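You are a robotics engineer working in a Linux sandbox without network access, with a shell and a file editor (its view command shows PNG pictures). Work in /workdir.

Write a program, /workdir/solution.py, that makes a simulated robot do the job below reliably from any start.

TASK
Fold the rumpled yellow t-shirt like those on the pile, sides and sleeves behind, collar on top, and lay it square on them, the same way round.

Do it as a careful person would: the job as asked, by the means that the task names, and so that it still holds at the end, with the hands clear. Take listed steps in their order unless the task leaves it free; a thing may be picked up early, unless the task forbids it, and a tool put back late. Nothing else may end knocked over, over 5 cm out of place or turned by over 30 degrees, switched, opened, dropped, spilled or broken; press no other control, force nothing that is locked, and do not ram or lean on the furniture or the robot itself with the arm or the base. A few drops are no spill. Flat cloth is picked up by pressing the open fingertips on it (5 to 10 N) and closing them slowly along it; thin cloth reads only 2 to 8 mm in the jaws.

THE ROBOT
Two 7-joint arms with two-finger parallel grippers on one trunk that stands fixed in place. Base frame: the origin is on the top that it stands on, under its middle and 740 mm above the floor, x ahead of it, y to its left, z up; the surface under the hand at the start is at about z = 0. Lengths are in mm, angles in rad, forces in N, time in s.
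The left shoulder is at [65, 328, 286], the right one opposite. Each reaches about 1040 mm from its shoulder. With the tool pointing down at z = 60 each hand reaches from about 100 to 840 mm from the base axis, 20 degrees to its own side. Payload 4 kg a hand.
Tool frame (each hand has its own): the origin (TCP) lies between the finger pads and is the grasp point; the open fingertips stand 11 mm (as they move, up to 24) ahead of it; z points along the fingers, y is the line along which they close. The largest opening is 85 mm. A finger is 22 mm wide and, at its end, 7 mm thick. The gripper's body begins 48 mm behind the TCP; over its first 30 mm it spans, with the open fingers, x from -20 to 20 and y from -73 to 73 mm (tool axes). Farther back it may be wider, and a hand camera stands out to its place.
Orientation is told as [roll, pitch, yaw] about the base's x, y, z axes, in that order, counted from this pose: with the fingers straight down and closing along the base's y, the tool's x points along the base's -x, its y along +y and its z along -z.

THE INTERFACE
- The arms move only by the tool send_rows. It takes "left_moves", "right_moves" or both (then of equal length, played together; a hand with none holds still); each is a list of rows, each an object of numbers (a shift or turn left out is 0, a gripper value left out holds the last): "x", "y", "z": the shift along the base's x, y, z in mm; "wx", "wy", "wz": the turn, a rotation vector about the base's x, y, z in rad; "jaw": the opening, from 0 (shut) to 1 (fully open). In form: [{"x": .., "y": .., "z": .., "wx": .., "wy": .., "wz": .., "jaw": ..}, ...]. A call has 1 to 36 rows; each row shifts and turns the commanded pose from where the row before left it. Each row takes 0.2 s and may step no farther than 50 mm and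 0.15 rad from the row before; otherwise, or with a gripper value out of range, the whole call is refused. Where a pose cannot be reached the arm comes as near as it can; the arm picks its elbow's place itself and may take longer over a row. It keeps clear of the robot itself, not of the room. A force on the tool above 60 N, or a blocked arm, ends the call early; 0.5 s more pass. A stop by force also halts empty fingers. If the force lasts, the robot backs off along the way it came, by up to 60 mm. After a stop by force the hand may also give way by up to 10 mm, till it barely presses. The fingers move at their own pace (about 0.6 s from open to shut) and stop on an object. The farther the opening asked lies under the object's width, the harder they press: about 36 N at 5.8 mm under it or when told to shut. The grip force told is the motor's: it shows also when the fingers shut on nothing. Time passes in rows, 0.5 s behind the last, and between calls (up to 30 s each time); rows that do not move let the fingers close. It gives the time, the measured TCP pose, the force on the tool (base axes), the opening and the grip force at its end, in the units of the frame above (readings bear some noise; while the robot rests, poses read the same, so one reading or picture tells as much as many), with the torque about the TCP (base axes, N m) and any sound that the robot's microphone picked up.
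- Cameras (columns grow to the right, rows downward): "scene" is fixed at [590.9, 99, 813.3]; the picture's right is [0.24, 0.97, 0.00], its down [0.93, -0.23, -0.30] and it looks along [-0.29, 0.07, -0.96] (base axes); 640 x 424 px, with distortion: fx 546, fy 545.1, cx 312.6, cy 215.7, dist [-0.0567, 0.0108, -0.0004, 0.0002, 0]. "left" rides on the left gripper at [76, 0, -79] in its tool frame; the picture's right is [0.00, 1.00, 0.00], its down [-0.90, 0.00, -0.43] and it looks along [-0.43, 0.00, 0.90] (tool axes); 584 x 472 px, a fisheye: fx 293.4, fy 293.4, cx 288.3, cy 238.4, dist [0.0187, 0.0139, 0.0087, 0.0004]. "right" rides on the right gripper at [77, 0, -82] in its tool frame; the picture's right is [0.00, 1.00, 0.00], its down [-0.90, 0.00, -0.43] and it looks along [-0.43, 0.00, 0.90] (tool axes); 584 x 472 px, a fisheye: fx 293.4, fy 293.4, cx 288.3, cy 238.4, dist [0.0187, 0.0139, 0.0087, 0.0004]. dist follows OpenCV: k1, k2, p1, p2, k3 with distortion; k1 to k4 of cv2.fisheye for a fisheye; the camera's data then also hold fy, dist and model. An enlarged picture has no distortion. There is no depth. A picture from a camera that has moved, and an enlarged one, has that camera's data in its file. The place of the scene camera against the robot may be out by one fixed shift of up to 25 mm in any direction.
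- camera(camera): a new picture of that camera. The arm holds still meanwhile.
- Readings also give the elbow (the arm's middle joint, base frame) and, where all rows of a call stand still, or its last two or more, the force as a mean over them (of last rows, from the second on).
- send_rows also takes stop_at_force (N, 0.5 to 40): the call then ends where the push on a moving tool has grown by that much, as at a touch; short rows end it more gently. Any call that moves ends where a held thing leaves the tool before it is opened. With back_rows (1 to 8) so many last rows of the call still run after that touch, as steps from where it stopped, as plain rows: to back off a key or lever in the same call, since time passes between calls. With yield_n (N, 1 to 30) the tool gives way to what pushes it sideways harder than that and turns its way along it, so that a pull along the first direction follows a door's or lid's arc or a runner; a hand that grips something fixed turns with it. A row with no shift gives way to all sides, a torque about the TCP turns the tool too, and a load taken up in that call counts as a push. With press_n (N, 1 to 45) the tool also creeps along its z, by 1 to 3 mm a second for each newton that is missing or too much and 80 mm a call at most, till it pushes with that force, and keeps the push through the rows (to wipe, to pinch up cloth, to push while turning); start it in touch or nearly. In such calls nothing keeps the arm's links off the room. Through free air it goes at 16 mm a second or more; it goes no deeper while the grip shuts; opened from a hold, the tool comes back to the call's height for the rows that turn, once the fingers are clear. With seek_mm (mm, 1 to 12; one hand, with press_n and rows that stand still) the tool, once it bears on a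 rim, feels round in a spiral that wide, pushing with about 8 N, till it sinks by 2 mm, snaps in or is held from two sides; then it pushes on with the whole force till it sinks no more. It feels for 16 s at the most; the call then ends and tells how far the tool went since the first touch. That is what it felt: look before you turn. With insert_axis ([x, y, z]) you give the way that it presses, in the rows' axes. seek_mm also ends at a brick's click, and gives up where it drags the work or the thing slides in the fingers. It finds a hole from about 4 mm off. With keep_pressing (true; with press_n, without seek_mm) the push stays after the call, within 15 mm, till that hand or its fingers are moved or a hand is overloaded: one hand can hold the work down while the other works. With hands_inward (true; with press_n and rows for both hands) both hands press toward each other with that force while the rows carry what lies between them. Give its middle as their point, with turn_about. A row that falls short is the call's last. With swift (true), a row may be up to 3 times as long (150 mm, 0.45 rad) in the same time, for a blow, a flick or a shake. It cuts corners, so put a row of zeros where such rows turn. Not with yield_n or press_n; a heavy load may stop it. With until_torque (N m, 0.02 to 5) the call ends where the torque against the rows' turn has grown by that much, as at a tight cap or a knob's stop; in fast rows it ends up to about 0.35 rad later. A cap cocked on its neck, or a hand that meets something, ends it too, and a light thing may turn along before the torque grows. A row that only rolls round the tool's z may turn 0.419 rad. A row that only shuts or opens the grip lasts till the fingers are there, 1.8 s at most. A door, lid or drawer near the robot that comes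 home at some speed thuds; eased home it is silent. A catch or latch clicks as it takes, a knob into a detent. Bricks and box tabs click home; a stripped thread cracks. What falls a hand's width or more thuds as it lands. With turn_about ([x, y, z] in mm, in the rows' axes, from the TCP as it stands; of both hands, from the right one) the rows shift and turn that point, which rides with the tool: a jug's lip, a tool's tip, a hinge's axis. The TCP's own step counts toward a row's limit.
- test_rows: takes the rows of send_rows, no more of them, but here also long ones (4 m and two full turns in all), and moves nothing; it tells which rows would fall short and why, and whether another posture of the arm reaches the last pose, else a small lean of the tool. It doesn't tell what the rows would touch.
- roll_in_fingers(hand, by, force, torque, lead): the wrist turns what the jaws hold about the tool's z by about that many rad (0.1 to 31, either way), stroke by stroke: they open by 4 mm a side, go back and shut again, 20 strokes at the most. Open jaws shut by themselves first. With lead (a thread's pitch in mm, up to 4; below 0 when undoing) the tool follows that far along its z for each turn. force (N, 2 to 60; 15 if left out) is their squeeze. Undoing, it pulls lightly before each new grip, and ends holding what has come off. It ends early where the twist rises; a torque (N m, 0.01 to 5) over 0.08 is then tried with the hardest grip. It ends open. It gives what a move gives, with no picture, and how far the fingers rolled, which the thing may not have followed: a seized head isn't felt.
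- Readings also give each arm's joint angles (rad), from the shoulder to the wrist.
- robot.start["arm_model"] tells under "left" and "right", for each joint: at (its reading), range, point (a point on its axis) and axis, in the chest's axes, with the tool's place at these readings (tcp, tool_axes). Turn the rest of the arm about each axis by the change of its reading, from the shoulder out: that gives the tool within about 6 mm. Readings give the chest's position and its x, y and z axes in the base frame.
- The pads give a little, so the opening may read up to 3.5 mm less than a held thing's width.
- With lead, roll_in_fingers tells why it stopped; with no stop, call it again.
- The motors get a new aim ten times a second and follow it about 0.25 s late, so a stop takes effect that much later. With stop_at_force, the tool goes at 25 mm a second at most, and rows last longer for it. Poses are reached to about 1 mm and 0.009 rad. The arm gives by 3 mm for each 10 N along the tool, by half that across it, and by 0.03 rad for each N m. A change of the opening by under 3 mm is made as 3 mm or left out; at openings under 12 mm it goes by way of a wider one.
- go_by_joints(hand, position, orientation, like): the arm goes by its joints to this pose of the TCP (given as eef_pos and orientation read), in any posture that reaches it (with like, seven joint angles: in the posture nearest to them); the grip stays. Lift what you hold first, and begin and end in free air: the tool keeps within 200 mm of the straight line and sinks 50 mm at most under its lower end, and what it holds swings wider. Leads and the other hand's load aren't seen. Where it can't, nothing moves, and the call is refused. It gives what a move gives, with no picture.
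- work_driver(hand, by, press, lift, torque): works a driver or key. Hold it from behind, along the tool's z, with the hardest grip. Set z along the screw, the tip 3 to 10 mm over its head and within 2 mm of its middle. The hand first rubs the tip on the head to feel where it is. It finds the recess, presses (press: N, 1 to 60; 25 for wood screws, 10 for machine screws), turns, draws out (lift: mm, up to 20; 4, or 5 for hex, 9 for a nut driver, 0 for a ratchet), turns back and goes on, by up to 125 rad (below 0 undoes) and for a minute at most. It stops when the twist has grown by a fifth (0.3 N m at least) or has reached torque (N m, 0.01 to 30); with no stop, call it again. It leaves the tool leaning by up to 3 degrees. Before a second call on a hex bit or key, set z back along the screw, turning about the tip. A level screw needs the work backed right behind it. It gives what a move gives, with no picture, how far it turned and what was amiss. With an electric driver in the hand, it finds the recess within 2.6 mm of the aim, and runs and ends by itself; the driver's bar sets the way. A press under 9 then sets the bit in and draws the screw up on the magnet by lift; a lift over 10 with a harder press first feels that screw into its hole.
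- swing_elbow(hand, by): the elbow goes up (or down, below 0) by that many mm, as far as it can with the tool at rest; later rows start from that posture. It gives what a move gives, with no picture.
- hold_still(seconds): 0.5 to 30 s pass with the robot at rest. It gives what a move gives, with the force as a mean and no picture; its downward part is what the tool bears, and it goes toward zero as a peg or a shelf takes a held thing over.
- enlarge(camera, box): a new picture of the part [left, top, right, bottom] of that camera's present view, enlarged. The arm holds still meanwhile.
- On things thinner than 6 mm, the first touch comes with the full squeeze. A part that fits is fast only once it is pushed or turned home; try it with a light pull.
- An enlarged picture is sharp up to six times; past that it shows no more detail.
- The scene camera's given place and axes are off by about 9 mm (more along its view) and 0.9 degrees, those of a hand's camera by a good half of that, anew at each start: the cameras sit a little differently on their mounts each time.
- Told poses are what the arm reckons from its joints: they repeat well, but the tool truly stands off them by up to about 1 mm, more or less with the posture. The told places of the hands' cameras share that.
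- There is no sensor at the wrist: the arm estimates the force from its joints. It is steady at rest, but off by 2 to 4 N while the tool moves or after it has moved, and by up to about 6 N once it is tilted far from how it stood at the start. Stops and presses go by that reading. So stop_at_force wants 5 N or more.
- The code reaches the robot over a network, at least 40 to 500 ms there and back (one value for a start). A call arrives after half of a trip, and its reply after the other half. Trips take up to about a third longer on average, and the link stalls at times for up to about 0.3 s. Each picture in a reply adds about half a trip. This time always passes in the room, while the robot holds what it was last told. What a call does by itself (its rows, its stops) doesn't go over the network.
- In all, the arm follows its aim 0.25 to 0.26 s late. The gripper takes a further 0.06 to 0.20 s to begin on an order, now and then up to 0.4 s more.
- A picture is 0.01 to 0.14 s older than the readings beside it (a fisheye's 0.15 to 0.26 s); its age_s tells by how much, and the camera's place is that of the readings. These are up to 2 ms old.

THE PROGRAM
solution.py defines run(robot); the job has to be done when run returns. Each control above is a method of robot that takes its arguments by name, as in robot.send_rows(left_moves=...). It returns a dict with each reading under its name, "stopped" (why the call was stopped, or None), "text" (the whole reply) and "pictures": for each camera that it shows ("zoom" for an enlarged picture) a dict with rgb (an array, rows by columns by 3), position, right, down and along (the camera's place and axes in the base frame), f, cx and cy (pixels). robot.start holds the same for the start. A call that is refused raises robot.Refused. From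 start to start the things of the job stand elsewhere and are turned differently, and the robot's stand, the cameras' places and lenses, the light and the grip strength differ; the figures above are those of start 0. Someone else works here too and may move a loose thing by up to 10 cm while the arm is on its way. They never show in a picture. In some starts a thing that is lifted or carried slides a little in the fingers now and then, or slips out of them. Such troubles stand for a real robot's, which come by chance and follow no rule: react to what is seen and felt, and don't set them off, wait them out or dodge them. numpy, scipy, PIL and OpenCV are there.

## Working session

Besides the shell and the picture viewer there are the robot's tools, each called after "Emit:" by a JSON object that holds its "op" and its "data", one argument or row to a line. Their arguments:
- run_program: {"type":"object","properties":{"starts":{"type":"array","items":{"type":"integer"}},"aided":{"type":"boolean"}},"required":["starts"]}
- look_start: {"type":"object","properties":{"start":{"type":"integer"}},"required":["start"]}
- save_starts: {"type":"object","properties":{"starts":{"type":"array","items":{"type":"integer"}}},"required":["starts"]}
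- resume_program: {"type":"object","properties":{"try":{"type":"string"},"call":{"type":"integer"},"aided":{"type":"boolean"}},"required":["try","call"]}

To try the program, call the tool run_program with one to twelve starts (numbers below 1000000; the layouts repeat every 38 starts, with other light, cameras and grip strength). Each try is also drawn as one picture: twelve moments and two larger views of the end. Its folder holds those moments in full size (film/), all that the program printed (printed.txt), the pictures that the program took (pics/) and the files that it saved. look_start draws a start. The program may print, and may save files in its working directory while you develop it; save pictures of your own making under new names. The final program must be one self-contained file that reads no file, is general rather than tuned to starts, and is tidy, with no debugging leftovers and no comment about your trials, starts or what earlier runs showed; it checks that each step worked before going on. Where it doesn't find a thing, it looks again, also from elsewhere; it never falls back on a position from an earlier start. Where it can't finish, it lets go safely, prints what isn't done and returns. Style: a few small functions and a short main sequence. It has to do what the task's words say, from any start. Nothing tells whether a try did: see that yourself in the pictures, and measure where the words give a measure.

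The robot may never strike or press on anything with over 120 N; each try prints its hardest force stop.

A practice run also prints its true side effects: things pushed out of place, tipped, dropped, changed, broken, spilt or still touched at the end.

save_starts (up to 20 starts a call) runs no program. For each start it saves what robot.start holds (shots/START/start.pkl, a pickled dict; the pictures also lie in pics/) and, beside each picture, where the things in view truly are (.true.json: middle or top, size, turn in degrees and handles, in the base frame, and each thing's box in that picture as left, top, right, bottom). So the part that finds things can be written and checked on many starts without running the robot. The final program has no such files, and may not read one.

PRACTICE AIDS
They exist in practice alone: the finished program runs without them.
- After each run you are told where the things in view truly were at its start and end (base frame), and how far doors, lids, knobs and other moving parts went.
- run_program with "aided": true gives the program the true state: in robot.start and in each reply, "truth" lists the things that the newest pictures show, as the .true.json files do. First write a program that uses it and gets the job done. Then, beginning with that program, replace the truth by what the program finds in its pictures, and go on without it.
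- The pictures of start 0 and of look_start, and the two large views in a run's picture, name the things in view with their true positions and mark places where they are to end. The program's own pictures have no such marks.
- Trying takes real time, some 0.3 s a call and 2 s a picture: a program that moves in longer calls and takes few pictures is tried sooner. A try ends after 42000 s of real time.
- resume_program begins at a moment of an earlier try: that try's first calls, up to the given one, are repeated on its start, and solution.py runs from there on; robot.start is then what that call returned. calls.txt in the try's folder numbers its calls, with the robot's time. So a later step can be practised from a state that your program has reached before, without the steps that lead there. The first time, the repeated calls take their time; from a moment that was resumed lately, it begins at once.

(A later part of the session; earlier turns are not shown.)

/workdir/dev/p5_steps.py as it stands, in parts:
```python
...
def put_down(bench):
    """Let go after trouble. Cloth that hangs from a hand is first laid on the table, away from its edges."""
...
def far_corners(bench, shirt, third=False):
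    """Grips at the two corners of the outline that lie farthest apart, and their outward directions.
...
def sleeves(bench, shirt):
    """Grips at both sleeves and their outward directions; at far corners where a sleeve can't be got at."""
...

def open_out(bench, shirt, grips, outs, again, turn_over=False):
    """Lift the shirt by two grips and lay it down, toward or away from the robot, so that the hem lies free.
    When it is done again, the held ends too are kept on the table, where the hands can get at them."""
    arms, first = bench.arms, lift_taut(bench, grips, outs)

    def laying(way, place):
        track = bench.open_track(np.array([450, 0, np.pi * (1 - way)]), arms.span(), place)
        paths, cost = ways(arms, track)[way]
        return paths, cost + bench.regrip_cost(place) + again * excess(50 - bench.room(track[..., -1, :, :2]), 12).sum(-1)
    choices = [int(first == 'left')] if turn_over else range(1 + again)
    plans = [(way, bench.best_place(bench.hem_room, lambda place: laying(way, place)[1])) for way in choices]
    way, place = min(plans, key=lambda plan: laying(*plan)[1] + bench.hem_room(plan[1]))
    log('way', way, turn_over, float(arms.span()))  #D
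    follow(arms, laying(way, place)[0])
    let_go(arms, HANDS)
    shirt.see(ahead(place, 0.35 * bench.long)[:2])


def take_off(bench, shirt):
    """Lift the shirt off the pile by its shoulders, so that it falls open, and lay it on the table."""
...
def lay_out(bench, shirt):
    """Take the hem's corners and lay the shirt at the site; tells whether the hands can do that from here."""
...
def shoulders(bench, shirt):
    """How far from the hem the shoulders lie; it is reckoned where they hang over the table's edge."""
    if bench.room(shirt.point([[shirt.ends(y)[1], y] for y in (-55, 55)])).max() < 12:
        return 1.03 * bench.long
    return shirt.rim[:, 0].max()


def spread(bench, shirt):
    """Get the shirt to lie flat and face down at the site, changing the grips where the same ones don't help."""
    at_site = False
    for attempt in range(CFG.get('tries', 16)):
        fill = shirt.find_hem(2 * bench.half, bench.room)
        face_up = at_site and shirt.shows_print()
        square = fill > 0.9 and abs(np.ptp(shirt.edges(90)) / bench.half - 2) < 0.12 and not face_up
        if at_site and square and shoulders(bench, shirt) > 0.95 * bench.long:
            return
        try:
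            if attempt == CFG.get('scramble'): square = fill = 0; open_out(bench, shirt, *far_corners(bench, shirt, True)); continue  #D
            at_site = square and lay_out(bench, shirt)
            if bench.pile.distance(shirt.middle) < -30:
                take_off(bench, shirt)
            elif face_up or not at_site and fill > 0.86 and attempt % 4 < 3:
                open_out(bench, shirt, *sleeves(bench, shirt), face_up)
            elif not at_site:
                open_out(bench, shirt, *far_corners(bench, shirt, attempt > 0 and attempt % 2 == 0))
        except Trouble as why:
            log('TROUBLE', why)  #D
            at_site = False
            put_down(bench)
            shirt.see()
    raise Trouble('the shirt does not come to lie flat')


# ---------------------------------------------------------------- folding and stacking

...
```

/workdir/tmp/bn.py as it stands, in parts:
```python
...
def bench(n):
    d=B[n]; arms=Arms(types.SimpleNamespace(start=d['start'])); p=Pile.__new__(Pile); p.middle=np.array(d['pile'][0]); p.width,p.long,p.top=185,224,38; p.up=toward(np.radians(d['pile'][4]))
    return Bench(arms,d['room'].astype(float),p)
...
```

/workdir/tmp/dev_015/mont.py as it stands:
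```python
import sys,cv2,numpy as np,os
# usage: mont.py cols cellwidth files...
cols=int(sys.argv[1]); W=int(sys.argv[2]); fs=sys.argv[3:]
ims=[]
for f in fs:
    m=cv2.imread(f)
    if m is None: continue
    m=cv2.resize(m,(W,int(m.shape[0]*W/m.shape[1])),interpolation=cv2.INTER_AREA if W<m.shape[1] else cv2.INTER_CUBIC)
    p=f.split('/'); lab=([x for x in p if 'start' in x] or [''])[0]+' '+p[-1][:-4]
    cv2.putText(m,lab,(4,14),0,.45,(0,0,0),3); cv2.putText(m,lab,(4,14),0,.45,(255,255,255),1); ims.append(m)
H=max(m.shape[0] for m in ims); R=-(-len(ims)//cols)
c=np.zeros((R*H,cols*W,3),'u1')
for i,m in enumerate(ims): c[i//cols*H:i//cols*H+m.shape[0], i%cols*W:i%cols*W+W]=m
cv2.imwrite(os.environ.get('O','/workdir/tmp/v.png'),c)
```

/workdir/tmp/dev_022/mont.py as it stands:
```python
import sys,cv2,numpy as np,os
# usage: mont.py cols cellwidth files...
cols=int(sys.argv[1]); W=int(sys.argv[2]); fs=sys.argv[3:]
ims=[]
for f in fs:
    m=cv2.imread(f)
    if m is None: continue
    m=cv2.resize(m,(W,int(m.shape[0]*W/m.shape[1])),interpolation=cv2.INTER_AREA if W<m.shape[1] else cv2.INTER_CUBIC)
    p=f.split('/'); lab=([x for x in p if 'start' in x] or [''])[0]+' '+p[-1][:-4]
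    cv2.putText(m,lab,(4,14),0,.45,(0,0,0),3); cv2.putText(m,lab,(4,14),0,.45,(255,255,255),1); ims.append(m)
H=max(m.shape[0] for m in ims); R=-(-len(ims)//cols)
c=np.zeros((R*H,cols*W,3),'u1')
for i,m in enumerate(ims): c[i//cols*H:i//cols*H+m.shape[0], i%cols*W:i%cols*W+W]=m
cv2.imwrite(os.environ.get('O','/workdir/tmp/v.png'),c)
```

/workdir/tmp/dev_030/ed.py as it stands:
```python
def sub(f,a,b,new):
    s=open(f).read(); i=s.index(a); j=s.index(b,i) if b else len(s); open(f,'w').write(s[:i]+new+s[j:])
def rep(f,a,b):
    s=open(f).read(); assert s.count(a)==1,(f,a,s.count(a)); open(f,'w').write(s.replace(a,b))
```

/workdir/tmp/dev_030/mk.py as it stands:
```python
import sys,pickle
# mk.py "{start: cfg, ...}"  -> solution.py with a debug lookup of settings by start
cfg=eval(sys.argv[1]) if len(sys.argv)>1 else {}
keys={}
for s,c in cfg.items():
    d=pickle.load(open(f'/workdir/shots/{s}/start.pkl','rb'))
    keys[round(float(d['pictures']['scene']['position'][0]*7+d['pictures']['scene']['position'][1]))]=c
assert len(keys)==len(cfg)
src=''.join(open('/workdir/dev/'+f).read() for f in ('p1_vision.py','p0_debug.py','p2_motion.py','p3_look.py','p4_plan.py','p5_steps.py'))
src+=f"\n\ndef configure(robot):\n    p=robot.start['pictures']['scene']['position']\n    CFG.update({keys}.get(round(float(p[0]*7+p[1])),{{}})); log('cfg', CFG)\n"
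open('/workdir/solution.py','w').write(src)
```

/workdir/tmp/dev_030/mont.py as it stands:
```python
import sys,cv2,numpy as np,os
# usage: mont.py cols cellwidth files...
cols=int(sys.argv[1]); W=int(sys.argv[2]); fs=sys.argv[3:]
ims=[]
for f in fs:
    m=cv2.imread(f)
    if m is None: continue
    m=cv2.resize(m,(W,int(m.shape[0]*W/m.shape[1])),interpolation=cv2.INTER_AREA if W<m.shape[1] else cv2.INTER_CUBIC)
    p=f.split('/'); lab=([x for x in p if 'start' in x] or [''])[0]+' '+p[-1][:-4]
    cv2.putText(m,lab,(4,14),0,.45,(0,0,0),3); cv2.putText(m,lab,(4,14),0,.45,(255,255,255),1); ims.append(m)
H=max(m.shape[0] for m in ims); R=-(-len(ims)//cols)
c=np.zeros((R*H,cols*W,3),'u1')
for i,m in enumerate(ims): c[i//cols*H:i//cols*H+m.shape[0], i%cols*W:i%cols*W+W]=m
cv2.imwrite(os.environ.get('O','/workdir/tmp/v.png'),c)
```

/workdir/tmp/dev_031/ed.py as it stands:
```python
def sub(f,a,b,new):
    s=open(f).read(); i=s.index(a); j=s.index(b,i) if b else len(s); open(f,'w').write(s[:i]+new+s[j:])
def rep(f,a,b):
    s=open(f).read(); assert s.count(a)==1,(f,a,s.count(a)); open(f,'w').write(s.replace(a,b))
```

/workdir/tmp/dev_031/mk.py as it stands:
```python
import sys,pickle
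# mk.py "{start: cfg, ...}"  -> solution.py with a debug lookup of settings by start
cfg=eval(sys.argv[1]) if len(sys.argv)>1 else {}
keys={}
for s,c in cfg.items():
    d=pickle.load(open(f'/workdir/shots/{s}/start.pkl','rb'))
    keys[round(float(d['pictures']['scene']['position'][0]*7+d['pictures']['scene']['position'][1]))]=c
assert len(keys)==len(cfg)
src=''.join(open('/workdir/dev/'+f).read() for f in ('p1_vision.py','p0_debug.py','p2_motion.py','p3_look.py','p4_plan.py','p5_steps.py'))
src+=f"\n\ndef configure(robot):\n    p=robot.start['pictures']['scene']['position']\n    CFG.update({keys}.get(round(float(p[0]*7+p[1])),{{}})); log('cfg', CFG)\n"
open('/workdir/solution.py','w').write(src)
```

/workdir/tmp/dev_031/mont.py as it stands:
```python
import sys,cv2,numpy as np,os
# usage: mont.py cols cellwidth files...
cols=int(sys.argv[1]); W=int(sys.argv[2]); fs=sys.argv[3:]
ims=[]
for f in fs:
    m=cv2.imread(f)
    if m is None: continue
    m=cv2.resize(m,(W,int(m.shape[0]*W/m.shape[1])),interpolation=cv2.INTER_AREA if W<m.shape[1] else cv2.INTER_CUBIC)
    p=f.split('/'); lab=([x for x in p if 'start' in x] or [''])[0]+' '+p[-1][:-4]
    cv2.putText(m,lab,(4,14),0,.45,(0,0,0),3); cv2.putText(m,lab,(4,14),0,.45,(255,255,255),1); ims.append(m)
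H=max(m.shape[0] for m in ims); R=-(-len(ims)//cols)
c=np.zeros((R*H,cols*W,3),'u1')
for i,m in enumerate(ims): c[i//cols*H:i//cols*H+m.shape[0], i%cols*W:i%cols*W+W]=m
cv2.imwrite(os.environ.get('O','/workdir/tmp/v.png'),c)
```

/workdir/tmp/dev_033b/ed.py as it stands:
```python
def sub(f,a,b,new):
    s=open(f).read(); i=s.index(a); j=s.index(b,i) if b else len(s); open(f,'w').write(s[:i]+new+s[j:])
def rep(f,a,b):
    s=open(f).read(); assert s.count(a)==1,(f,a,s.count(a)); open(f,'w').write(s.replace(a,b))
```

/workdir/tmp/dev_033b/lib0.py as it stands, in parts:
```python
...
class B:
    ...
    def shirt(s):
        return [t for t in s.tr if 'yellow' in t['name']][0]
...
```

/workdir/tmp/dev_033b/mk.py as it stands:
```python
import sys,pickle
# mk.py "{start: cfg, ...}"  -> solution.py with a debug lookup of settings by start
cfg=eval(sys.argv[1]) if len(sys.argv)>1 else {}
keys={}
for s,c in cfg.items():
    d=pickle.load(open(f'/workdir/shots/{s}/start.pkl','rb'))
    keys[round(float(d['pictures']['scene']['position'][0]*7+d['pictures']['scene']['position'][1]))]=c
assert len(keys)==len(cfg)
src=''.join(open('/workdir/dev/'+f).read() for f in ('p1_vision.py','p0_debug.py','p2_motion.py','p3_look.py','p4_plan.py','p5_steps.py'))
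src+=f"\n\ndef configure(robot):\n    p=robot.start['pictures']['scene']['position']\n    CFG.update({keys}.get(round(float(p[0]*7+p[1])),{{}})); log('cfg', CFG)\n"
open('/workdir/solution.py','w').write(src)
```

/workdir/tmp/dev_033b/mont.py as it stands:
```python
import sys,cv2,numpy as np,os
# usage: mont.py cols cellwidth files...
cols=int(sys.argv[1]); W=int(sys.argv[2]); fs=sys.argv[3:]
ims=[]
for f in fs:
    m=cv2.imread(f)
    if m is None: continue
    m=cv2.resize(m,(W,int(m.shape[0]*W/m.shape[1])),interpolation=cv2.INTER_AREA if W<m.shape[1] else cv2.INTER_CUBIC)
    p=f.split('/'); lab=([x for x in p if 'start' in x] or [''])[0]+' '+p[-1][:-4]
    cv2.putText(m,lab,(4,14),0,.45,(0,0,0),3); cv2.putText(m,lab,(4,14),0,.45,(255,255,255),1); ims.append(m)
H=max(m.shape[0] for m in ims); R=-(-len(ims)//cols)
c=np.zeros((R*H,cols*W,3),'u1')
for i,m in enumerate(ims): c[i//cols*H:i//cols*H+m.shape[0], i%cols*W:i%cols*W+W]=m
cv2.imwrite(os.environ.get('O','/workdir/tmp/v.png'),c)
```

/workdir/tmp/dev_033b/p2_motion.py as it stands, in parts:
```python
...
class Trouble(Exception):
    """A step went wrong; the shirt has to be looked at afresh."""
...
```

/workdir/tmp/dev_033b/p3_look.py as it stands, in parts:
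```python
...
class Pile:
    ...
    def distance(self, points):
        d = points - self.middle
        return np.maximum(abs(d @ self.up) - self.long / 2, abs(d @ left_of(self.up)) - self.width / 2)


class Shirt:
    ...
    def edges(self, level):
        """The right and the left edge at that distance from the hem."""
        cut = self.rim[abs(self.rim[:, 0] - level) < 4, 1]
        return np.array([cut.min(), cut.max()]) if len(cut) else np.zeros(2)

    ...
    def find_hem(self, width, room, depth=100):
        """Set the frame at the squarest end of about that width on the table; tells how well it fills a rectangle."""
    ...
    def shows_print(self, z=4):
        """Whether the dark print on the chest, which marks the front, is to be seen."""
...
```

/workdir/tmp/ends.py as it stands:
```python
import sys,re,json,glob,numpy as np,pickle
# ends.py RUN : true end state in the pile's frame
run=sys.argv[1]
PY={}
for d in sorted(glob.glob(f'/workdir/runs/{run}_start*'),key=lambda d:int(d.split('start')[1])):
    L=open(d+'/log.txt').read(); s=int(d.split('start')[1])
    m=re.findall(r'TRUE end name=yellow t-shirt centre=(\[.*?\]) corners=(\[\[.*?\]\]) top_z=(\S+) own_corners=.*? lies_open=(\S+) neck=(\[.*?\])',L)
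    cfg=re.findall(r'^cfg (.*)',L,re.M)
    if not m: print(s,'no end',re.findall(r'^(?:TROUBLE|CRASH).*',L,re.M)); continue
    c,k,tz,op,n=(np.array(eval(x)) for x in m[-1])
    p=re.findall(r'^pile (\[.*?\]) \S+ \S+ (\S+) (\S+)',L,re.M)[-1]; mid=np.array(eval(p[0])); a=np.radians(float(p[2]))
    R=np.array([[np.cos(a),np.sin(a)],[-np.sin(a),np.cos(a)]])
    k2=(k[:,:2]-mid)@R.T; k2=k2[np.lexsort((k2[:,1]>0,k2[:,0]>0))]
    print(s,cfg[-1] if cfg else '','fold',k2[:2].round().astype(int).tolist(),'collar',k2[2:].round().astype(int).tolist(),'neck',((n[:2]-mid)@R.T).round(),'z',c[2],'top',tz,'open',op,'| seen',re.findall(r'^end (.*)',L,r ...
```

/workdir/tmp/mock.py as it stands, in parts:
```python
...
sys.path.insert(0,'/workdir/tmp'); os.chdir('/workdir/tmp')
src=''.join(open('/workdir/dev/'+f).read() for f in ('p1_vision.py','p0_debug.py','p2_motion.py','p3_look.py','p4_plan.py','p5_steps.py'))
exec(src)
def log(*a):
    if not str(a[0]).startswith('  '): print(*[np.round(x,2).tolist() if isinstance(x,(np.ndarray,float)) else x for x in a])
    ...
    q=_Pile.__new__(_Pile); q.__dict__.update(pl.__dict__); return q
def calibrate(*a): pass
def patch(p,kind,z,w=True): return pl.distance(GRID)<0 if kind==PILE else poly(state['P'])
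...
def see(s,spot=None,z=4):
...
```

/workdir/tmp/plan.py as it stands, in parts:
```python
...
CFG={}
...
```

```bash
cd /workdir/dev; cat > /tmp/e.py <<'EOF'
from ed import *
f='p5_steps.py'
rep(f,"def open_out(bench, shirt, grips, outs, again, turn_over=False):","def open_out(bench, shirt, grips, outs, again=False, turn_over=None):")
rep(f,"    choices = [int(first == 'left')] if turn_over else range(1 + again)\n","    choices = range(1 + again) if turn_over is None else [int((first == 'right') != turn_over)]\n")
sub(f,"def spread(","# ---------------------------------------------------------------- folding and stacking",'''def square_hem(bench, shirt, give):
    """Whether an end of the shirt lies square and, to within that share, as wide as the hem should be."""
    fill = shirt.find_hem(2 * bench.half, bench.room)
    return fill > 0.88 and abs(np.ptp(shirt.edges(90)) / (2 * bench.half) - 1) < give


def flatten(bench, shirt):
    """Lay the shirt out by its hem, if that lies free; tells whether it then lies flat at the site."""
    for _ in range(2):
        if not (square_hem(bench, shirt, 0.12) and lay_out(bench, shirt)):
            break
        if square_hem(bench, shirt, 0.06) and shoulders(bench, shirt) > 0.95 * bench.long:
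            return True
    return False


def spread(bench, shirt):
    """Get the shirt to lie flat and face down at the site, changing the grips where the same ones don't help."""
    for attempt in range(CFG.get('tries', 12)):
        try:
            if attempt == CFG.get('scramble'): open_out(bench, shirt, *far_corners(bench, shirt, True)); continue  #D
            if bench.pile.distance(shirt.middle) < -30:
                take_off(bench, shirt)
            elif flatten(bench, shirt):
                if not shirt.shows_print():
                    return
                open_out(bench, shirt, *sleeves(bench, shirt), turn_over=True)
            elif shirt.find_hem(2 * bench.half, bench.room) > 0.86 and attempt % 4 < 3:
                open_out(bench, shirt, *sleeves(bench, shirt), again=True, turn_over=False)
            else:
                open_out(bench, shirt, *far_corners(bench, shirt, attempt > 0 and attempt % 2 == 0), again=attempt > 0)
        except Trouble as why:
            log('TROUBLE', why)  #D
            put_down(bench)
            shirt.see()
    raise Trouble('the shirt does not come to lie flat')


''')
EOF
python3 - < /tmp/e.py; cd ../tmp; sed -i 's/^def calibrate(\*a): pass/def camera_errors(p): return dict.fromkeys(HANDS,np.zeros(6))/' mock.py; time python3 mock.py 5 2>&1 | cut -c1-200 | tail -32; UP=1 CFG="dict(slip='left')" python3 mock.py 2 2>&1 | cut -c1-160 | head -30
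```

```text
TROUBLE the hands hold too little of the shirt between them
hem 0 [0.0, 0.0, 0.0] [0.0, 0.0] 345.25
hem 0 [0.0, 0.0, 0.0] [0.0, 0.0] 345.25
tips [[257.77, -5.46], [299.84, 161.59]] [[-0.27, -0.96], [0.28, 0.96]] right left
TROUBLE the hands hold too little of the shirt between them
hem 0 [0.0, 0.0, 0.0] [0.0, 0.0] 345.25
hem 0 [0.0, 0.0, 0.0] [0.0, 0.0] 345.25
tips [[245.71, 84.43], [299.84, 161.59]] [[-0.97, 0.24], [0.28, 0.96]] right left
TROUBLE the hands hold too little of the shirt between them
hem 0 [0.0, 0.0, 0.0] [0.0, 0.0] 345.25
hem 0 [0.0, 0.0, 0.0] [0.0, 0.0] 345.25
tips [[257.77, -5.46], [299.84, 161.59]] [[-0.27, -0.96], [0.28, 0.96]] right left
TROUBLE the hands hold too little of the shirt between them
hem 0 [0.0, 0.0, 0.0] [0.0, 0.0] 345.25
hem 0 [0.0, 0.0, 0.0] [0.0, 0.0] 345.25
tips [[245.71, 84.43], [299.84, 161.59]] [[-0.97, 0.24], [0.28, 0.96]] right left
TROUBLE the hands hold too little of the shirt between them
hem 0 [0.0, 0.0, 0.0] [0.0, 0.0] 345.25
hem 0 [0.0, 0.0, 0.0] [0.0, 0.0] 345.25
tips [[257.77, -5.46], [299.84, 161.59]] [[-0.27, -0.96], [0.28, 0.96]] right left
TROUBLE the hands hold too little of the shirt between them
hem 0 [0.0, 0.0, 0.0] [0.0, 0.0] 345.25
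hem 0 [0.0, 0.0, 0.0] [0.0, 0.0] 345.25
tips [[245.71, 84.43], [299.84, 161.59]] [[-0.97, 0.24], [0.28, 0.96]] right left
TROUBLE the hands hold too little of the shirt between them
hem 0 [0.0, 0.0, 0.0] [0.0, 0.0] 345.25
hem 0 [0.0, 0.0, 0.0] [0.0, 0.0] 345.25
tips [[257.77, -5.46], [299.84, 161.59]] [[-0.27, -0.96], [0.28, 0.96]] right left
TROUBLE the hands hold too little of the shirt between them
TROUBLE the shirt does not come to lie flat
Not done: the shirt does not come to lie flat
rows 12002
cfg {'slip': 'left'}
place [246.66, 143.93, -43.96] room 6.43 total 15.89
costs [4.17, 0.0, 0.0, 1.77, 3.52]
hem 0 [0.0, 0.0, 0.0] [0.0, 0.0] 362.68
hem 0 [0.0, 0.0, 0.0] [0.0, 0.0] 362.68
tips [[296.61, 5.71], [292.54, 178.25]] [[0.05, -1.0], [-0.0, 1.0]] right left
TROUBLE the cloth slipped from the fingers
hem 0 [0.0, 0.0, 0.0] [0.0, 0.0] 362.68
hem 0 [0.0, 0.0, 0.0] [0.0, 0.0] 362.68
tips [[296.61, 5.71], [292.54, 178.25]] [[0.05, -1.0], [-0.0, 1.0]] right left
place [279.23, 128.05, -85.06] room 0.54 total 6.68
place [206.19, 21.48, 23.47] room 0.57 total 3.34
way 1 None 240.21
hem 1.0 [203.92, 19.81, 24.0] [-158.78, 157.91] 278.31
hemcost 4.81
track lay_out 4.81 left: [155.09, 161.83, 5.0, 1.2, -0.1, 0.18, 0.0] -> [360.31, 241.61, 8.0, 0.02, 0.13, -0.13, 0.0] right: [274.27, -111.74, 5.0, 5.91, 0.0, 0
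hem 0.99 [244.26, 143.92, -43.5] [-158.43, 157.17] 325.8
tips [[342.0, -178.37], [574.99, 52.62]] [[-0.53, -0.85], [0.83, 0.56]] right left
place [299.15, 106.12, -85.46] room 1.23 total 5.83
way 0 True 310.96
hem 1.0 [297.95, 106.23, -85.51] [-158.48, 158.9] 277.58
hemcost 4.48
track lay_out 4.48 left: [448.46, 106.12, 5.0, 2.44, 0.0, -0.0, 0.0] -> [361.03, 242.36, 8.0, 3.16, 0.13, -0.13, 0.0] right: [149.03, 81.19, 5.0, 4.01, 0.0, -0.
hem 0.99 [244.26, 143.92, -43.5] [-158.43, 157.17] 325.8
flat [245.56, 143.4, -44.08] [-158.24, 157.27] [-0.0, 319.64] 322.6
side -1.0 [[29.02, -125.14], [293.88, -166.98]] [[29.02, -57.86], [293.88, -21.92]]
track fold 0.01 left: [179.35, 33.31, 5.0, 2.37, -0.0, 0.0, 0.0] -> [226.15, 81.64, 10.0, 2.37, -0.28, -0.29, 0.0] right: [340.54, -180.99, 5.0, 2.57, -0.0, 0.0
edges [[-93.0, 158.0], [-92.0, 158.0], [-93.0, 157.0], [-93.0, 157.0], [-92.0, 205.0], [0.0, 0.0], [0.0, 0.0]] [0.7, 319.15] -93.23 205.07
side 1.0 [[28.21, 124.28], [299.65, 166.93]] [[28.21, 58.72], [299.65, 22.07]]
track fold 0.0 left: [352.63, 212.7, 5.0, 2.37, 0.0, 0.0, 0.0] -> [307.03, 165.61, 10.0, 2.37, 0.28, 0.29, 0.0] right: [577.31, 54.53, 5.0, 5.3, 0.0, 0.0, 0.0] 
real	0m7.501s
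user	0m7.527s
sys	0m0.192s
```

```bash
cd /workdir/dev; python3 - <<'EOF'
from ed import *
rep('mk.py',"keys={}\n","keys={}; common=eval(sys.argv[2]) if len(sys.argv)>2 else {}\n")
rep('mk.py',"    CFG.update({keys}","    CFG.update({common}); CFG.update({keys}")
EOF
python3 mk.py "{}" "dict(tries=6,rounds=2)"; tail -4 ../solution.py; python3 -c "import sys; sys.path.insert(0,'/workdir'); import solution"
```

```text
def configure(robot):
    p=robot.start['pictures']['scene']['position']
    CFG.update({'tries': 6, 'rounds': 2}); CFG.update({}.get(round(float(p[0]*7+p[1])),{})); log('cfg', CFG)
```

Emit:
{"op": "run_program", "data": {
  "starts": [39,45,47,53,55,66,67,78,119,132,89,231],
  "aided": true
}}

```text
start 39: the program ran to its end; ended at 312 s after 124 calls; force stops 0; side effects: none; picture: runs/034_start39/film.png
truly, at the start (base frame, mm): yellow t-shirt middle [508.0, -63.0, 32.0], its own corners (two of the hem, then the upper outer ends) [[428.0, -62.0, 1.0], [501.0, -59.0, 1.0], [549.0, -165.0, 1.0], [459.0, 18.0, 1.0]], the middle of its top edge [590.0, -92.0, 5.0], 21% lying open; folded green t-shirt middle [537.0, 326.0, 31.0], turned 91.0 degrees; folded blue t-shirt middle [526.0, 334.0, 10.0], turned 89.0 degrees
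truly, at the end (base frame, mm): yellow t-shirt middle [556.0, 329.0, 54.0], its own corners (two of the hem, then the upper outer ends) [[479.0, 250.0, 49.0], [478.0, 374.0, 50.0], [515.0, 392.0, 54.0], [554.0, 334.0, 52.0]], the middle of its top edge [432.0, 318.0, 43.0], 30% lying open; folded green t-shirt middle [537.0, 326.0, 31.0], turned 91.0 degrees; folded blue t-shirt middle [526.0, 334.0, 10.0], turned 89.0 degrees

start 45: the program ran to its end; ended at 335 s after 130 calls; force stops 0; side effects: none; picture: runs/034_start45/film.png
truly, at the start (base frame, mm): yellow t-shirt middle [540.0, -66.0, 32.0], its own corners (two of the hem, then the upper outer ends) [[463.0, -88.0, 1.0], [533.0, -64.0, 1.0], [609.0, -152.0, 1.0], [470.0, -3.0, 1.0]], the middle of its top edge [627.0, -70.0, 5.0], 21% lying open; folded green t-shirt middle [537.0, 326.0, 31.0], turned 91.0 degrees; folded blue t-shirt middle [526.0, 334.0, 10.0], turned 89.0 degrees
truly, at the end (base frame, mm): yellow t-shirt middle [549.0, 327.0, 55.0], its own corners (two of the hem, then the upper outer ends) [[482.0, 272.0, 50.0], [489.0, 368.0, 58.0], [527.0, 354.0, 62.0], [539.0, 305.0, 57.0]], the middle of its top edge [422.0, 323.0, 42.0], 31% lying open; folded green t-shirt middle [537.0, 326.0, 31.0], turned 91.0 degrees; folded blue t-shirt middle [526.0, 334.0, 10.0], turned 89.0 degrees

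start 47: the program ran to its end; ended at 337 s after 130 calls; force stops 0; side effects: none; picture: runs/034_start47/film.png
truly, at the start (base frame, mm): yellow t-shirt middle [413.0, 36.0, 32.0], its own corners (two of the hem, then the upper outer ends) [[336.0, 19.0, 1.0], [406.0, 38.0, 1.0], [478.0, -54.0, 1.0], [347.0, 103.0, 1.0]], the middle of its top edge [500.0, 27.0, 5.0], 21% lying open; folded green t-shirt middle [487.0, 377.0, 31.0], turned 91.0 degrees; folded blue t-shirt middle [476.0, 384.0, 10.0], turned 89.0 degrees
truly, at the end (base frame, mm): yellow t-shirt middle [502.0, 377.0, 56.0], its own corners (two of the hem, then the upper outer ends) [[451.0, 320.0, 58.0], [435.0, 420.0, 46.0], [485.0, 391.0, 53.0], [471.0, 333.0, 54.0]], the middle of its top edge [372.0, 368.0, 43.0], 30% lying open; folded green t-shirt middle [487.0, 377.0, 31.0], turned 91.0 degrees; folded blue t-shirt middle [476.0, 384.0, 10.0], turned 89.0 degrees

start 53: the program ran to its end; ended at 432 s after 165 calls; force stops 0; side effects: none; picture: runs/034_start53/film.png
truly, at the start (base frame, mm): yellow t-shirt middle [542.0, 86.0, 32.0], its own corners (two of the hem, then the upper outer ends) [[487.0, 29.0, 1.0], [535.0, 84.0, 1.0], [646.0, 47.0, 1.0], [450.0, 105.0, 1.0]], the middle of its top edge [619.0, 126.0, 5.0], 21% lying open; folded green t-shirt middle [290.0, 399.0, 31.0], turned 136.0 degrees; folded blue t-shirt middle [277.0, 396.0, 10.0], turned 134.0 degrees
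truly, at the end (base frame, mm): yellow t-shirt middle [308.0, 417.0, 56.0], its own corners (two of the hem, then the upper outer ends) [[299.0, 338.0, 49.0], [225.0, 391.0, 49.0], [243.0, 437.0, 70.0], [316.0, 373.0, 59.0]], the middle of its top edge [226.0, 326.0, 43.0], 29% lying open; folded green t-shirt middle [290.0, 399.0, 31.0], turned 136.0 degrees; folded blue t-shirt middle [277.0, 396.0, 10.0], turned 134.0 degrees

start 55: the program ran to its end; ended at 215 s after 126 calls; force stops 0; side effects: none; picture: runs/034_start55/film.png
truly, at the start (base frame, mm): yellow t-shirt middle [461.0, -48.0, 32.0], its own corners (two of the hem, then the upper outer ends) [[387.0, -20.0, 1.0], [457.0, -42.0, 1.0], [466.0, -158.0, 1.0], [443.0, 45.0, 1.0]], the middle of its top edge [529.0, -103.0, 5.0], 21% lying open; folded green t-shirt middle [487.0, 377.0, 31.0], turned 91.0 degrees; folded blue t-shirt middle [476.0, 384.0, 10.0], turned 89.0 degrees
truly, at the end (base frame, mm): yellow t-shirt middle [461.0, -48.0, 32.0], its own corners (two of the hem, then the upper outer ends) [[387.0, -20.0, 1.0], [457.0, -42.0, 1.0], [466.0, -158.0, 1.0], [443.0, 45.0, 1.0]], the middle of its top edge [529.0, -103.0, 5.0], 21% lying open; folded green t-shirt middle [487.0, 377.0, 31.0], turned 91.0 degrees; folded blue t-shirt middle [476.0, 384.0, 10.0], turned 89.0 degrees
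Not done: the shirt is not to be seen

start 66: the program ran to its end; ended at 429 s after 174 calls; force stops 0; side effects: none; picture: runs/034_start66/film.png
truly, at the start (base frame, mm): yellow t-shirt middle [451.0, 190.0, 32.0], its own corners (two of the hem, then the upper outer ends) [[426.0, 115.0, 1.0], [445.0, 185.0, 1.0], [561.0, 200.0, 1.0], [359.0, 167.0, 1.0]], the middle of its top edge [502.0, 260.0, 5.0], 21% lying open; folded green t-shirt middle [255.0, 434.0, 31.0], turned 136.0 degrees; folded blue t-shirt middle [242.0, 432.0, 10.0], turned 134.0 degrees
truly, at the end (base frame, mm): yellow t-shirt middle [270.0, 450.0, 55.0], its own corners (two of the hem, then the upper outer ends) [[266.0, 379.0, 49.0], [186.0, 429.0, 54.0], [222.0, 457.0, 55.0], [267.0, 415.0, 57.0]], the middle of its top edge [195.0, 349.0, 43.0], 30% lying open; folded green t-shirt middle [255.0, 434.0, 31.0], turned 136.0 degrees; folded blue t-shirt middle [242.0, 432.0, 10.0], turned 134.0 degrees

start 67: the program ran to its end; ended at 337 s after 127 calls; force stops 0; side effects: none; picture: runs/034_start67/film.png
truly, at the start (base frame, mm): yellow t-shirt middle [464.0, -79.0, 32.0], its own corners (two of the hem, then the upper outer ends) [[385.0, -74.0, 1.0], [458.0, -75.0, 1.0], [501.0, -183.0, 1.0], [419.0, 4.0, 1.0]], the middle of its top edge [545.0, -112.0, 5.0], 21% lying open; folded green t-shirt middle [437.0, 327.0, 31.0], turned 91.0 degrees; folded blue t-shirt middle [426.0, 334.0, 10.0], turned 89.0 degrees
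truly, at the end (base frame, mm): yellow t-shirt middle [449.0, 326.0, 55.0], its own corners (two of the hem, then the upper outer ends) [[374.0, 267.0, 49.0], [382.0, 365.0, 55.0], [433.0, 341.0, 49.0], [412.0, 273.0, 61.0]], the middle of its top edge [324.0, 321.0, 43.0], 30% lying open; folded green t-shirt middle [437.0, 327.0, 31.0], turned 91.0 degrees; folded blue t-shirt middle [426.0, 334.0, 10.0], turned 89.0 degrees

start 78: the program ran to its end; ended at 340 s after 138 calls; force stops 0; side effects: none; picture: runs/034_start78/film.png
truly, at the start (base frame, mm): yellow t-shirt middle [310.0, 95.0, 32.0], its own corners (two of the hem, then the upper outer ends) [[237.0, 127.0, 1.0], [305.0, 101.0, 1.0], [308.0, -16.0, 1.0], [296.0, 188.0, 1.0]], the middle of its top edge [374.0, 36.0, 5.0], 21% lying open; folded green t-shirt middle [540.0, 276.0, 31.0], turned 46.0 degrees; folded blue t-shirt middle [538.0, 289.0, 10.0], turned 44.0 degrees
truly, at the end (base frame, mm): yellow t-shirt middle [556.0, 263.0, 54.0], its own corners (two of the hem, then the upper outer ends) [[467.0, 273.0, 51.0], [535.0, 324.0, 49.0], [555.0, 357.0, 49.0], [516.0, 309.0, 45.0]], the middle of its top edge [467.0, 349.0, 43.0], 30% lying open; folded green t-shirt middle [540.0, 276.0, 31.0], turned 46.0 degrees; folded blue t-shirt middle [538.0, 289.0, 10.0], turned 44.0 degrees

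start 119: the program ran to its end; ended at 361 s after 150 calls; force stops 0; side effects: none; picture: runs/034_start119/film.png
truly, at the start (base frame, mm): yellow t-shirt middle [294.0, 77.0, 32.0], its own corners (two of the hem, then the upper outer ends) [[233.0, 128.0, 1.0], [292.0, 84.0, 1.0], [262.0, -29.0, 1.0], [307.0, 171.0, 1.0]], the middle of its top edge [340.0, 3.0, 5.0], 21% lying open; folded green t-shirt middle [540.0, 346.0, 31.0], turned 46.0 degrees; folded blue t-shirt middle [538.0, 359.0, 10.0], turned 44.0 degrees
truly, at the end (base frame, mm): yellow t-shirt middle [565.0, 347.0, 54.0], its own corners (two of the hem, then the upper outer ends) [[489.0, 335.0, 50.0], [578.0, 460.0, 39.0], [539.0, 447.0, 44.0], [541.0, 390.0, 46.0]], the middle of its top edge [468.0, 433.0, 43.0], 32% lying open; folded green t-shirt middle [540.0, 346.0, 31.0], turned 46.0 degrees; folded blue t-shirt middle [538.0, 359.0, 10.0], turned 44.0 degrees

start 132: the program ran to its end; ended at 388 s after 159 calls; force stops 0; side effects: none; picture: runs/034_start132/film.png
truly, at the start (base frame, mm): yellow t-shirt middle [205.0, 72.0, 32.0], its own corners (two of the hem, then the upper outer ends) [[129.0, 96.0, 1.0], [200.0, 78.0, 1.0], [215.0, -38.0, 1.0], [181.0, 164.0, 1.0]], the middle of its top edge [275.0, 20.0, 5.0], 21% lying open; folded green t-shirt middle [469.0, 276.0, 31.0], turned 46.0 degrees; folded blue t-shirt middle [467.0, 289.0, 10.0], turned 44.0 degrees
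truly, at the end (base frame, mm): yellow t-shirt middle [481.0, 270.0, 56.0], its own corners (two of the hem, then the upper outer ends) [[396.0, 281.0, 50.0], [464.0, 344.0, 43.0], [480.0, 356.0, 43.0], [438.0, 326.0, 46.0]], the middle of its top edge [392.0, 360.0, 42.0], 31% lying open; folded green t-shirt middle [469.0, 276.0, 31.0], turned 46.0 degrees; folded blue t-shirt middle [467.0, 289.0, 10.0], turned 44.0 degrees

start 89: the program ran to its end; ended at 605 s after 243 calls; force stops 0; side effects: none; picture: runs/034_start89/film.png
truly, at the start (base frame, mm): yellow t-shirt middle [541.0, -187.0, 32.0], its own corners (two of the hem, then the upper outer ends) [[511.0, -113.0, 1.0], [542.0, -179.0, 1.0], [463.0, -265.0, 1.0], [596.0, -110.0, 1.0]], the middle of its top edge [546.0, -274.0, 5.0], 21% lying open
truly, at the end (base frame, mm): yellow t-shirt middle [330.0, -200.0, 17.0], its own corners (two of the hem, then the upper outer ends) [[509.0, -200.0, 12.0], [522.0, -164.0, 6.0], [208.0, -173.0, 32.0], [330.0, -155.0, 1.0]], the middle of its top edge [219.0, -245.0, 6.0], 36% lying open
Not done: the shirt does not come to lie flat

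start 231: the program ran to its end; ended at 180 s after 113 calls; force stops 0; side effects: none; picture: runs/034_start231/film.png
truly, at the start (base frame, mm): yellow t-shirt middle [535.0, -74.0, 32.0], its own corners (two of the hem, then the upper outer ends) [[487.0, -11.0, 1.0], [534.0, -67.0, 1.0], [480.0, -170.0, 1.0], [568.0, 14.0, 1.0]], the middle of its top edge [563.0, -157.0, 5.0], 21% lying open; folded green t-shirt middle [752.0, 205.0, 31.0], turned 46.0 degrees; folded blue t-shirt middle [750.0, 218.0, 10.0], turned 44.0 degrees
truly, at the end (base frame, mm): yellow t-shirt middle [535.0, -74.0, 32.0], its own corners (two of the hem, then the upper outer ends) [[487.0, -11.0, 1.0], [534.0, -67.0, 1.0], [480.0, -170.0, 1.0], [568.0, 14.0, 1.0]], the middle of its top edge [563.0, -157.0, 5.0], 21% lying open
Not done: the pile is not clearly to be seen
```

```bash
cd /workdir; python3 tmp/ends.py 034 | cut -c1-260; for s in 39 45 47 53 55 66 67 78 119 132 89 231; do echo == $s; grep -E '^(calib|pile|TROUBLE|MISSED|CRASH|way)' runs/034_start$s/log.txt | cut -c1-170; done
```

```text
39 {'tries': 6, 'rounds': 2} fold [[-113, -93], [-115, 92]] collar [[108, -74], [95, 93]] neck [106.   4.] z 54.0 top 75.0 open 0.3 | seen [-83.94, 90.09] [-114.77, 115.67] loose 3.45 fill 0.92
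45 {'tries': 6, 'rounds': 2} fold [[-114, -91], [-120, 80]] collar [[111, -84], [106, 91]] neck [114.   2.] z 55.0 top 74.0 open 0.31 | seen [-88.63, 90.27] [-114.0, 117.99] loose 5.9 fill 0.93
47 {'tries': 6, 'rounds': 2} fold [[-106, -90], [-117, 85]] collar [[110, -80], [98, 100]] neck [115.   6.] z 56.0 top 77.0 open 0.3 | seen [-88.05, 89.32] [-111.24, 120.29] loose 6.6 fill 0.92
53 {'tries': 6, 'rounds': 2} fold [[-109, -97], [-131, 89]] collar [[106, -68], [89, 93]] neck [99.  4.] z 56.0 top 81.0 open 0.29 | seen [-88.38, 91.96] [-116.22, 111.73] loose 4.57 fill 0.91
55 no end ['TROUBLE the shirt is not to be seen', 'TROUBLE the shirt is not to be seen']
66 {'tries': 6, 'rounds': 2} fold [[-107, -98], [-129, 87]] collar [[102, -75], [93, 97]] neck [103.  14.] z 55.0 top 80.0 open 0.3 | seen [-87.14, 90.69] [-119.59, 116.2] loose 6.5 fill 0.95
67 {'tries': 6, 'rounds': 2} fold [[-111, -89], [-113, 91]] collar [[109, -85], [102, 91]] neck [114.   1.] z 55.0 top 74.0 open 0.3 | seen [-86.06, 87.71] [-112.49, 116.88] loose 6.09 fill 0.92
78 {'tries': 6, 'rounds': 2} fold [[-111, -91], [-117, 88]] collar [[104, -89], [82, 106]] neck [106.  -1.] z 54.0 top 76.0 open 0.3 | seen [-92.91, 93.88] [-122.3, 108.26] loose 15.43 fill 0.88
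89 no end ['TROUBLE the cloth slipped from the fingers', 'TROUBLE the cloth slipped from the fingers', 'TROUBLE the shirt does not come to lie flat']
119 {'tries': 6, 'rounds': 2} fold [[-106, -106], [-127, 65]] collar [[117, -93], [85, 94]] neck [114. -14.] z 54.0 top 74.0 open 0.32 | seen [-107.58, 82.95] [-122.87, 113.2] loose 12.83 fill 0.91
132 {'tries': 6, 'rounds': 2} fold [[-119, -59], [-98, 91]] collar [[92, -114], [104, 90]] neck [115.  -9.] z 56.0 top 80.0 open 0.31 | seen [-97.39, 89.97] [-114.8, 111.84] loose 11.47 fill 0.86
231 no end ['TROUBLE the shirt is not to be seen', 'TROUBLE the pile is not clearly to be seen']
== 39
calib 1514 [3.86, -1.32, -2.14, -0.5, 7.61, 3.8, -1.05, -4.51, 10.16, -1.9, -1.51, 2.86] [0.64, 1.78]
pile [537.22, 326.84] 182.7 219.37 44.0 -177.51
way 0 None 429.59
pile [536.43, 325.94] 183.36 219.35 44.0 -178.7
pile [537.33, 326.82] 182.61 219.47 44.0 -177.56
== 45
calib 1560 [2.3, 0.28, -8.66, 2.45, -0.57, -2.4, 1.58, 4.67, -2.04, 1.94, 5.66, -3.15] [0.74, 1.89]
pile [537.07, 327.94] 184.86 222.87 40.0 -177.56
way 0 None 479.02
pile [536.02, 326.09] 181.08 220.62 44.0 -177.56
pile [536.0, 325.0] 184.0 224.0 40.0 180.0
== 47
calib 1211 [0.55, 0.26, -4.84, 1.66, 6.66, 0.06, -10.02, -6.1, 5.65, 1.2, 4.0, 5.75] [0.66, 1.64]
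pile [486.67, 376.97] 185.18 223.69 40.0 -178.75
way 0 None 475.37
pile [486.72, 376.99] 185.36 223.74 40.0 -178.78
pile [487.05, 377.44] 184.83 223.41 40.0 -178.09
== 53
calib 2105 [-1.83, 5.4, -7.38, 0.2, 1.64, -3.39, -4.99, 5.93, -8.65, -4.46, 0.29, 3.18] [0.89, 2.49]
pile [291.3, 399.17] 186.07 223.7 40.0 -133.32
way 0 None 413.89
way 1 False 445.74
way 1 False 447.64
pile [290.8, 400.51] 185.87 223.62 40.0 -132.51
pile [291.68, 399.7] 185.35 223.57 40.0 -134.14
== 55
TROUBLE the shirt is not to be seen
TROUBLE the shirt is not to be seen
== 66
calib 2163 [-0.97, 2.15, -2.1, 3.41, 2.47, -1.99, -3.12, 0.19, -4.03, 2.99, -4.25, 8.61] [0.68, 1.71]
pile [255.34, 434.07] 186.7 225.13 40.0 -133.36
way 0 None 476.45
pile [254.37, 433.36] 184.39 224.22 44.0 -132.4
way 0 True 365.61
pile [255.38, 434.07] 186.19 225.28 40.0 -133.32
pile [255.41, 433.61] 185.98 224.57 40.0 -133.36
== 67
calib 1013 [1.35, -1.61, 1.96, 5.84, -0.02, 2.31, 0.06, 2.19, -6.15, 2.08, -2.27, 5.14] [0.58, 1.43]
pile [437.55, 326.02] 183.76 224.35 40.0 -178.03
way 0 None 404.02
pile [438.0, 324.0] 182.0 224.0 40.0 180.0
pile [437.56, 326.15] 183.17 222.88 40.0 -178.09
== 78
calib 287 [0.52, -0.47, -9.06, 0.87, -1.59, -2.77, -1.51, 0.01, 0.25, 1.94, -0.31, -6.97] [0.64, 1.93]
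pile [541.54, 274.02] 187.21 226.67 36.0 135.83
way 0 None 395.09
pile [541.87, 275.26] 187.02 226.86 36.0 136.68
pile [541.95, 274.55] 186.03 226.57 36.0 135.86
== 119
calib 388 [2.05, -0.07, -1.98, -0.87, 6.86, 6.14, 4.29, -4.7, 2.06, 4.62, -1.24, 4.23] [0.88, 2.39]
pile [540.68, 345.8] 183.0 224.85 40.0 136.85
way 0 None 422.57
pile [542.76, 346.91] 182.92 226.97 36.0 137.29
pile [541.1, 345.02] 183.37 223.49 40.0 136.68
== 132
calib 223 [3.63, 7.53, -5.62, -4.98, -7.65, -1.3, -1.79, -1.73, -2.62, -0.66, 3.9, -0.56] [0.85, 2.62]
pile [470.07, 275.1] 184.65 224.61 36.0 136.68
way 0 None 428.86
pile [469.7, 276.14] 184.17 226.16 36.0 137.12
pile [469.85, 274.77] 186.01 225.04 36.0 136.85
== 89
calib 2019 [1.95, 1.87, 4.3, -2.25, 2.61, 1.95, 2.04, 4.63, 9.89, -1.66, -1.48, 1.84] [0.57, 1.5]
pile [880.91, -188.22] 185.02 226.33 36.0 93.01
way 0 None 433.49
pile [880.56, -188.63] 186.33 225.61 36.0 92.2
pile [881.14, -189.89] 185.28 225.63 36.0 92.86
TROUBLE the cloth slipped from the fingers
TROUBLE the cloth slipped from the fingers
way 0 None 398.03
way 0 None 391.17
way 0 None 428.12
way 0 False 312.26
pile [880.36, -188.73] 185.95 225.63 36.0 92.12
way 1 False 281.39
TROUBLE the shirt does not come to lie flat
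== 231
TROUBLE the shirt is not to be seen
calib 192 [-0.31, 8.1, -0.63, -0.9, -0.66, -0.86, 5.11, 7.35, 4.75, 1.01, -1.12, -3.87] [0.66, 1.79]
TROUBLE the pile is not clearly to be seen
```

```bash
cd /workdir; ls runs/034_start55/pics | head -20; ls runs/034_start231/pics/*.png | head -30; python3 dev/mont.py 4 400 $(ls runs/034_start55/pics/*.png | sed -n 1,8p) $(ls runs/034_start231/pics/*.png | sed -n 17,24p); cat tmp/cal.py
```

```text
000_left.json
000_left.png
000_right.json
000_right.png
000_scene.json
000_scene.png
006_left.json
006_left.png
007_right.json
007_right.png
010_left.json
010_left.png
011_right.json
011_right.png
014_left.json
014_left.png
015_right.json
015_right.png
021_left.json
021_left.png
runs/034_start231/pics/000_left.png
runs/034_start231/pics/000_right.png
runs/034_start231/pics/000_scene.png
runs/034_start231/pics/006_left.png
runs/034_start231/pics/007_right.png
runs/034_start231/pics/010_left.png
runs/034_start231/pics/011_right.png
runs/034_start231/pics/013_left.png
runs/034_start231/pics/014_right.png
runs/034_start231/pics/020_left.png
runs/034_start231/pics/021_right.png
runs/034_start231/pics/024_left.png
runs/034_start231/pics/025_right.png
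runs/034_start231/pics/031_left.png
runs/034_start231/pics/032_right.png
runs/034_start231/pics/035_left.png
runs/034_start231/pics/036_right.png
runs/034_start231/pics/038_left.png
runs/034_start231/pics/039_right.png
runs/034_start231/pics/046_left.png
runs/034_start231/pics/047_right.png
runs/034_start231/pics/053_left.png
runs/034_start231/pics/054_right.png
runs/034_start231/pics/060_left.png
runs/034_start231/pics/061_right.png
runs/034_start231/pics/064_left.png
runs/034_start231/pics/065_right.png
runs/034_start231/pics/071_left.png
runs/034_start231/pics/072_right.png
runs/034_start231/pics/078_left.png
import sys,glob,json,time,itertools,re
src=''.join(open('/workdir/dev/'+f).read() for f in ('p1_vision.py','p0_debug.py','p2_motion.py','p3_look.py'))
exec(src)
def load(run):
    out=[]
    for f in sorted(glob.glob(f'/workdir/runs/{run}/pics/*.json')):
        if f.endswith(('left.json','right.json')) and '/000_' not in f:
            p={k:np.array(v) if isinstance(v,list) else v for k,v in json.load(open(f)).items()}
            p['file']=f; p['hand']=f.split('_')[-1][:-5]; out.append(p)
    return out
def full(p):
    p['rgb']=cv2.imread(p['file'][:-4]+'png')[...,::-1].copy(); p['labels']=label(p); return p
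AXES=('right','down','along')
def corrected(pic, error):
    axes = np.array([pic[k] for k in AXES])
    shift, turn = error.reshape(2, 3) @ axes
    return {**pic, 'position': pic['position'] + shift, **dict(zip(AXES, Rotation.from_rotvec(turn / 700).apply(axes)))}
def drift(pic, spot):
    ray = np.r_[spot, 0] - pic['position']
    axes = np.array([pic[k] for k in AXES])
    moves = np.vstack([axes, np.cross(axes, ray) / 700])
    return np.kron([pic['hand'] == h for h in HANDS], (moves - ray * moves[:, 2:] / ray[2]).T[:2])
def grain(pic):
    view = np.log(from_above(pic, pic['rgb'].mean(-1, 'f4') + 10, 0, cv2.INTER_LINEAR) + 1)
    return cv2.GaussianBlur(view, (0, 0), 0.8) - cv2.GaussianBlur(view, (0, 0), 6), ndimage.minimum_filter(from_above(pic, pic['labels'], 0) == WOOD, 65, mode='constant')
def calib(pics, thr=0.5):
    rows, gaps, sc = [], [], []
    for (a, (ga, wa)), (b, (gb, wb)) in itertools.combinations(zip(pics, map(grain, pics)), 2):
        for r, c in 30 * np.argwhere((wa & wb)[::30, ::30]):
            if min(r,c)<45: continue
            m = cv2.matchTemplate(ga[r - 45:r + 45, c - 45:c + 45], gb[r - 25:r + 25, c - 25:c + 25], cv2.TM_CCOEFF_NORMED)
            sc.append(m.max())
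            if m.max() > thr:
                gaps.append(CELL * (np.array(np.unravel_index(m.argmax(), m.shape)) - 20))
                rows.append(drift(b, GRID[r, c]) - drift(a, GRID[r, c]))
    rows, gaps = np.vstack([np.eye(12), *rows]), np.hstack([np.zeros(12), *gaps])
    from scipy.optimize import least_squares
    e = least_squares(lambda e: rows @ e - gaps, np.zeros(12), loss='soft_l1').x
    res=rows@e-gaps
    print(' n',len(sc),'used',len(gaps)//2-6,'gap',np.median(abs(gaps)).round(1),'res',np.percentile(abs(res),[50,90]).round(1),e.round(1).tolist())
    return dict(zip(HANDS, e.reshape(2, 6)))
if __name__=='__main__':
  for run in sys.argv[1:]:
    P=load(run); k=next(i for i in range(len(P)) if P[i]['hand']==P[i+1]['hand']=='left')
    print(run); t=time.time(); E=calib([full(p) for p in P[k:k+12]]); 
    L=open(f'/workdir/runs/{run}/log.txt').read()
    class A: pass
    seq=iter(range(k+12,len(P),2))
    def look(arms,spot): i=next(seq); return [corrected(full(p),E[p['hand']]) for p in P[i:i+2]]
    log=lambda *a: print('   ',*[np.round(x,1).tolist() if not isinstance(x,str) else x for x in a])
    old=re.findall(r'^pile (.*)',L,re.M)[0]; print('    old ',old,'| t',round(time.time()-t))
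    room=table_room([corrected(p,E[p['hand']]) for p in P[k+4:k+12]],np.array([[0,0],[60,330],[60,-330]]))
    Pile(None,np.array(eval(old[:old.index(']')+1])),room>0)
```

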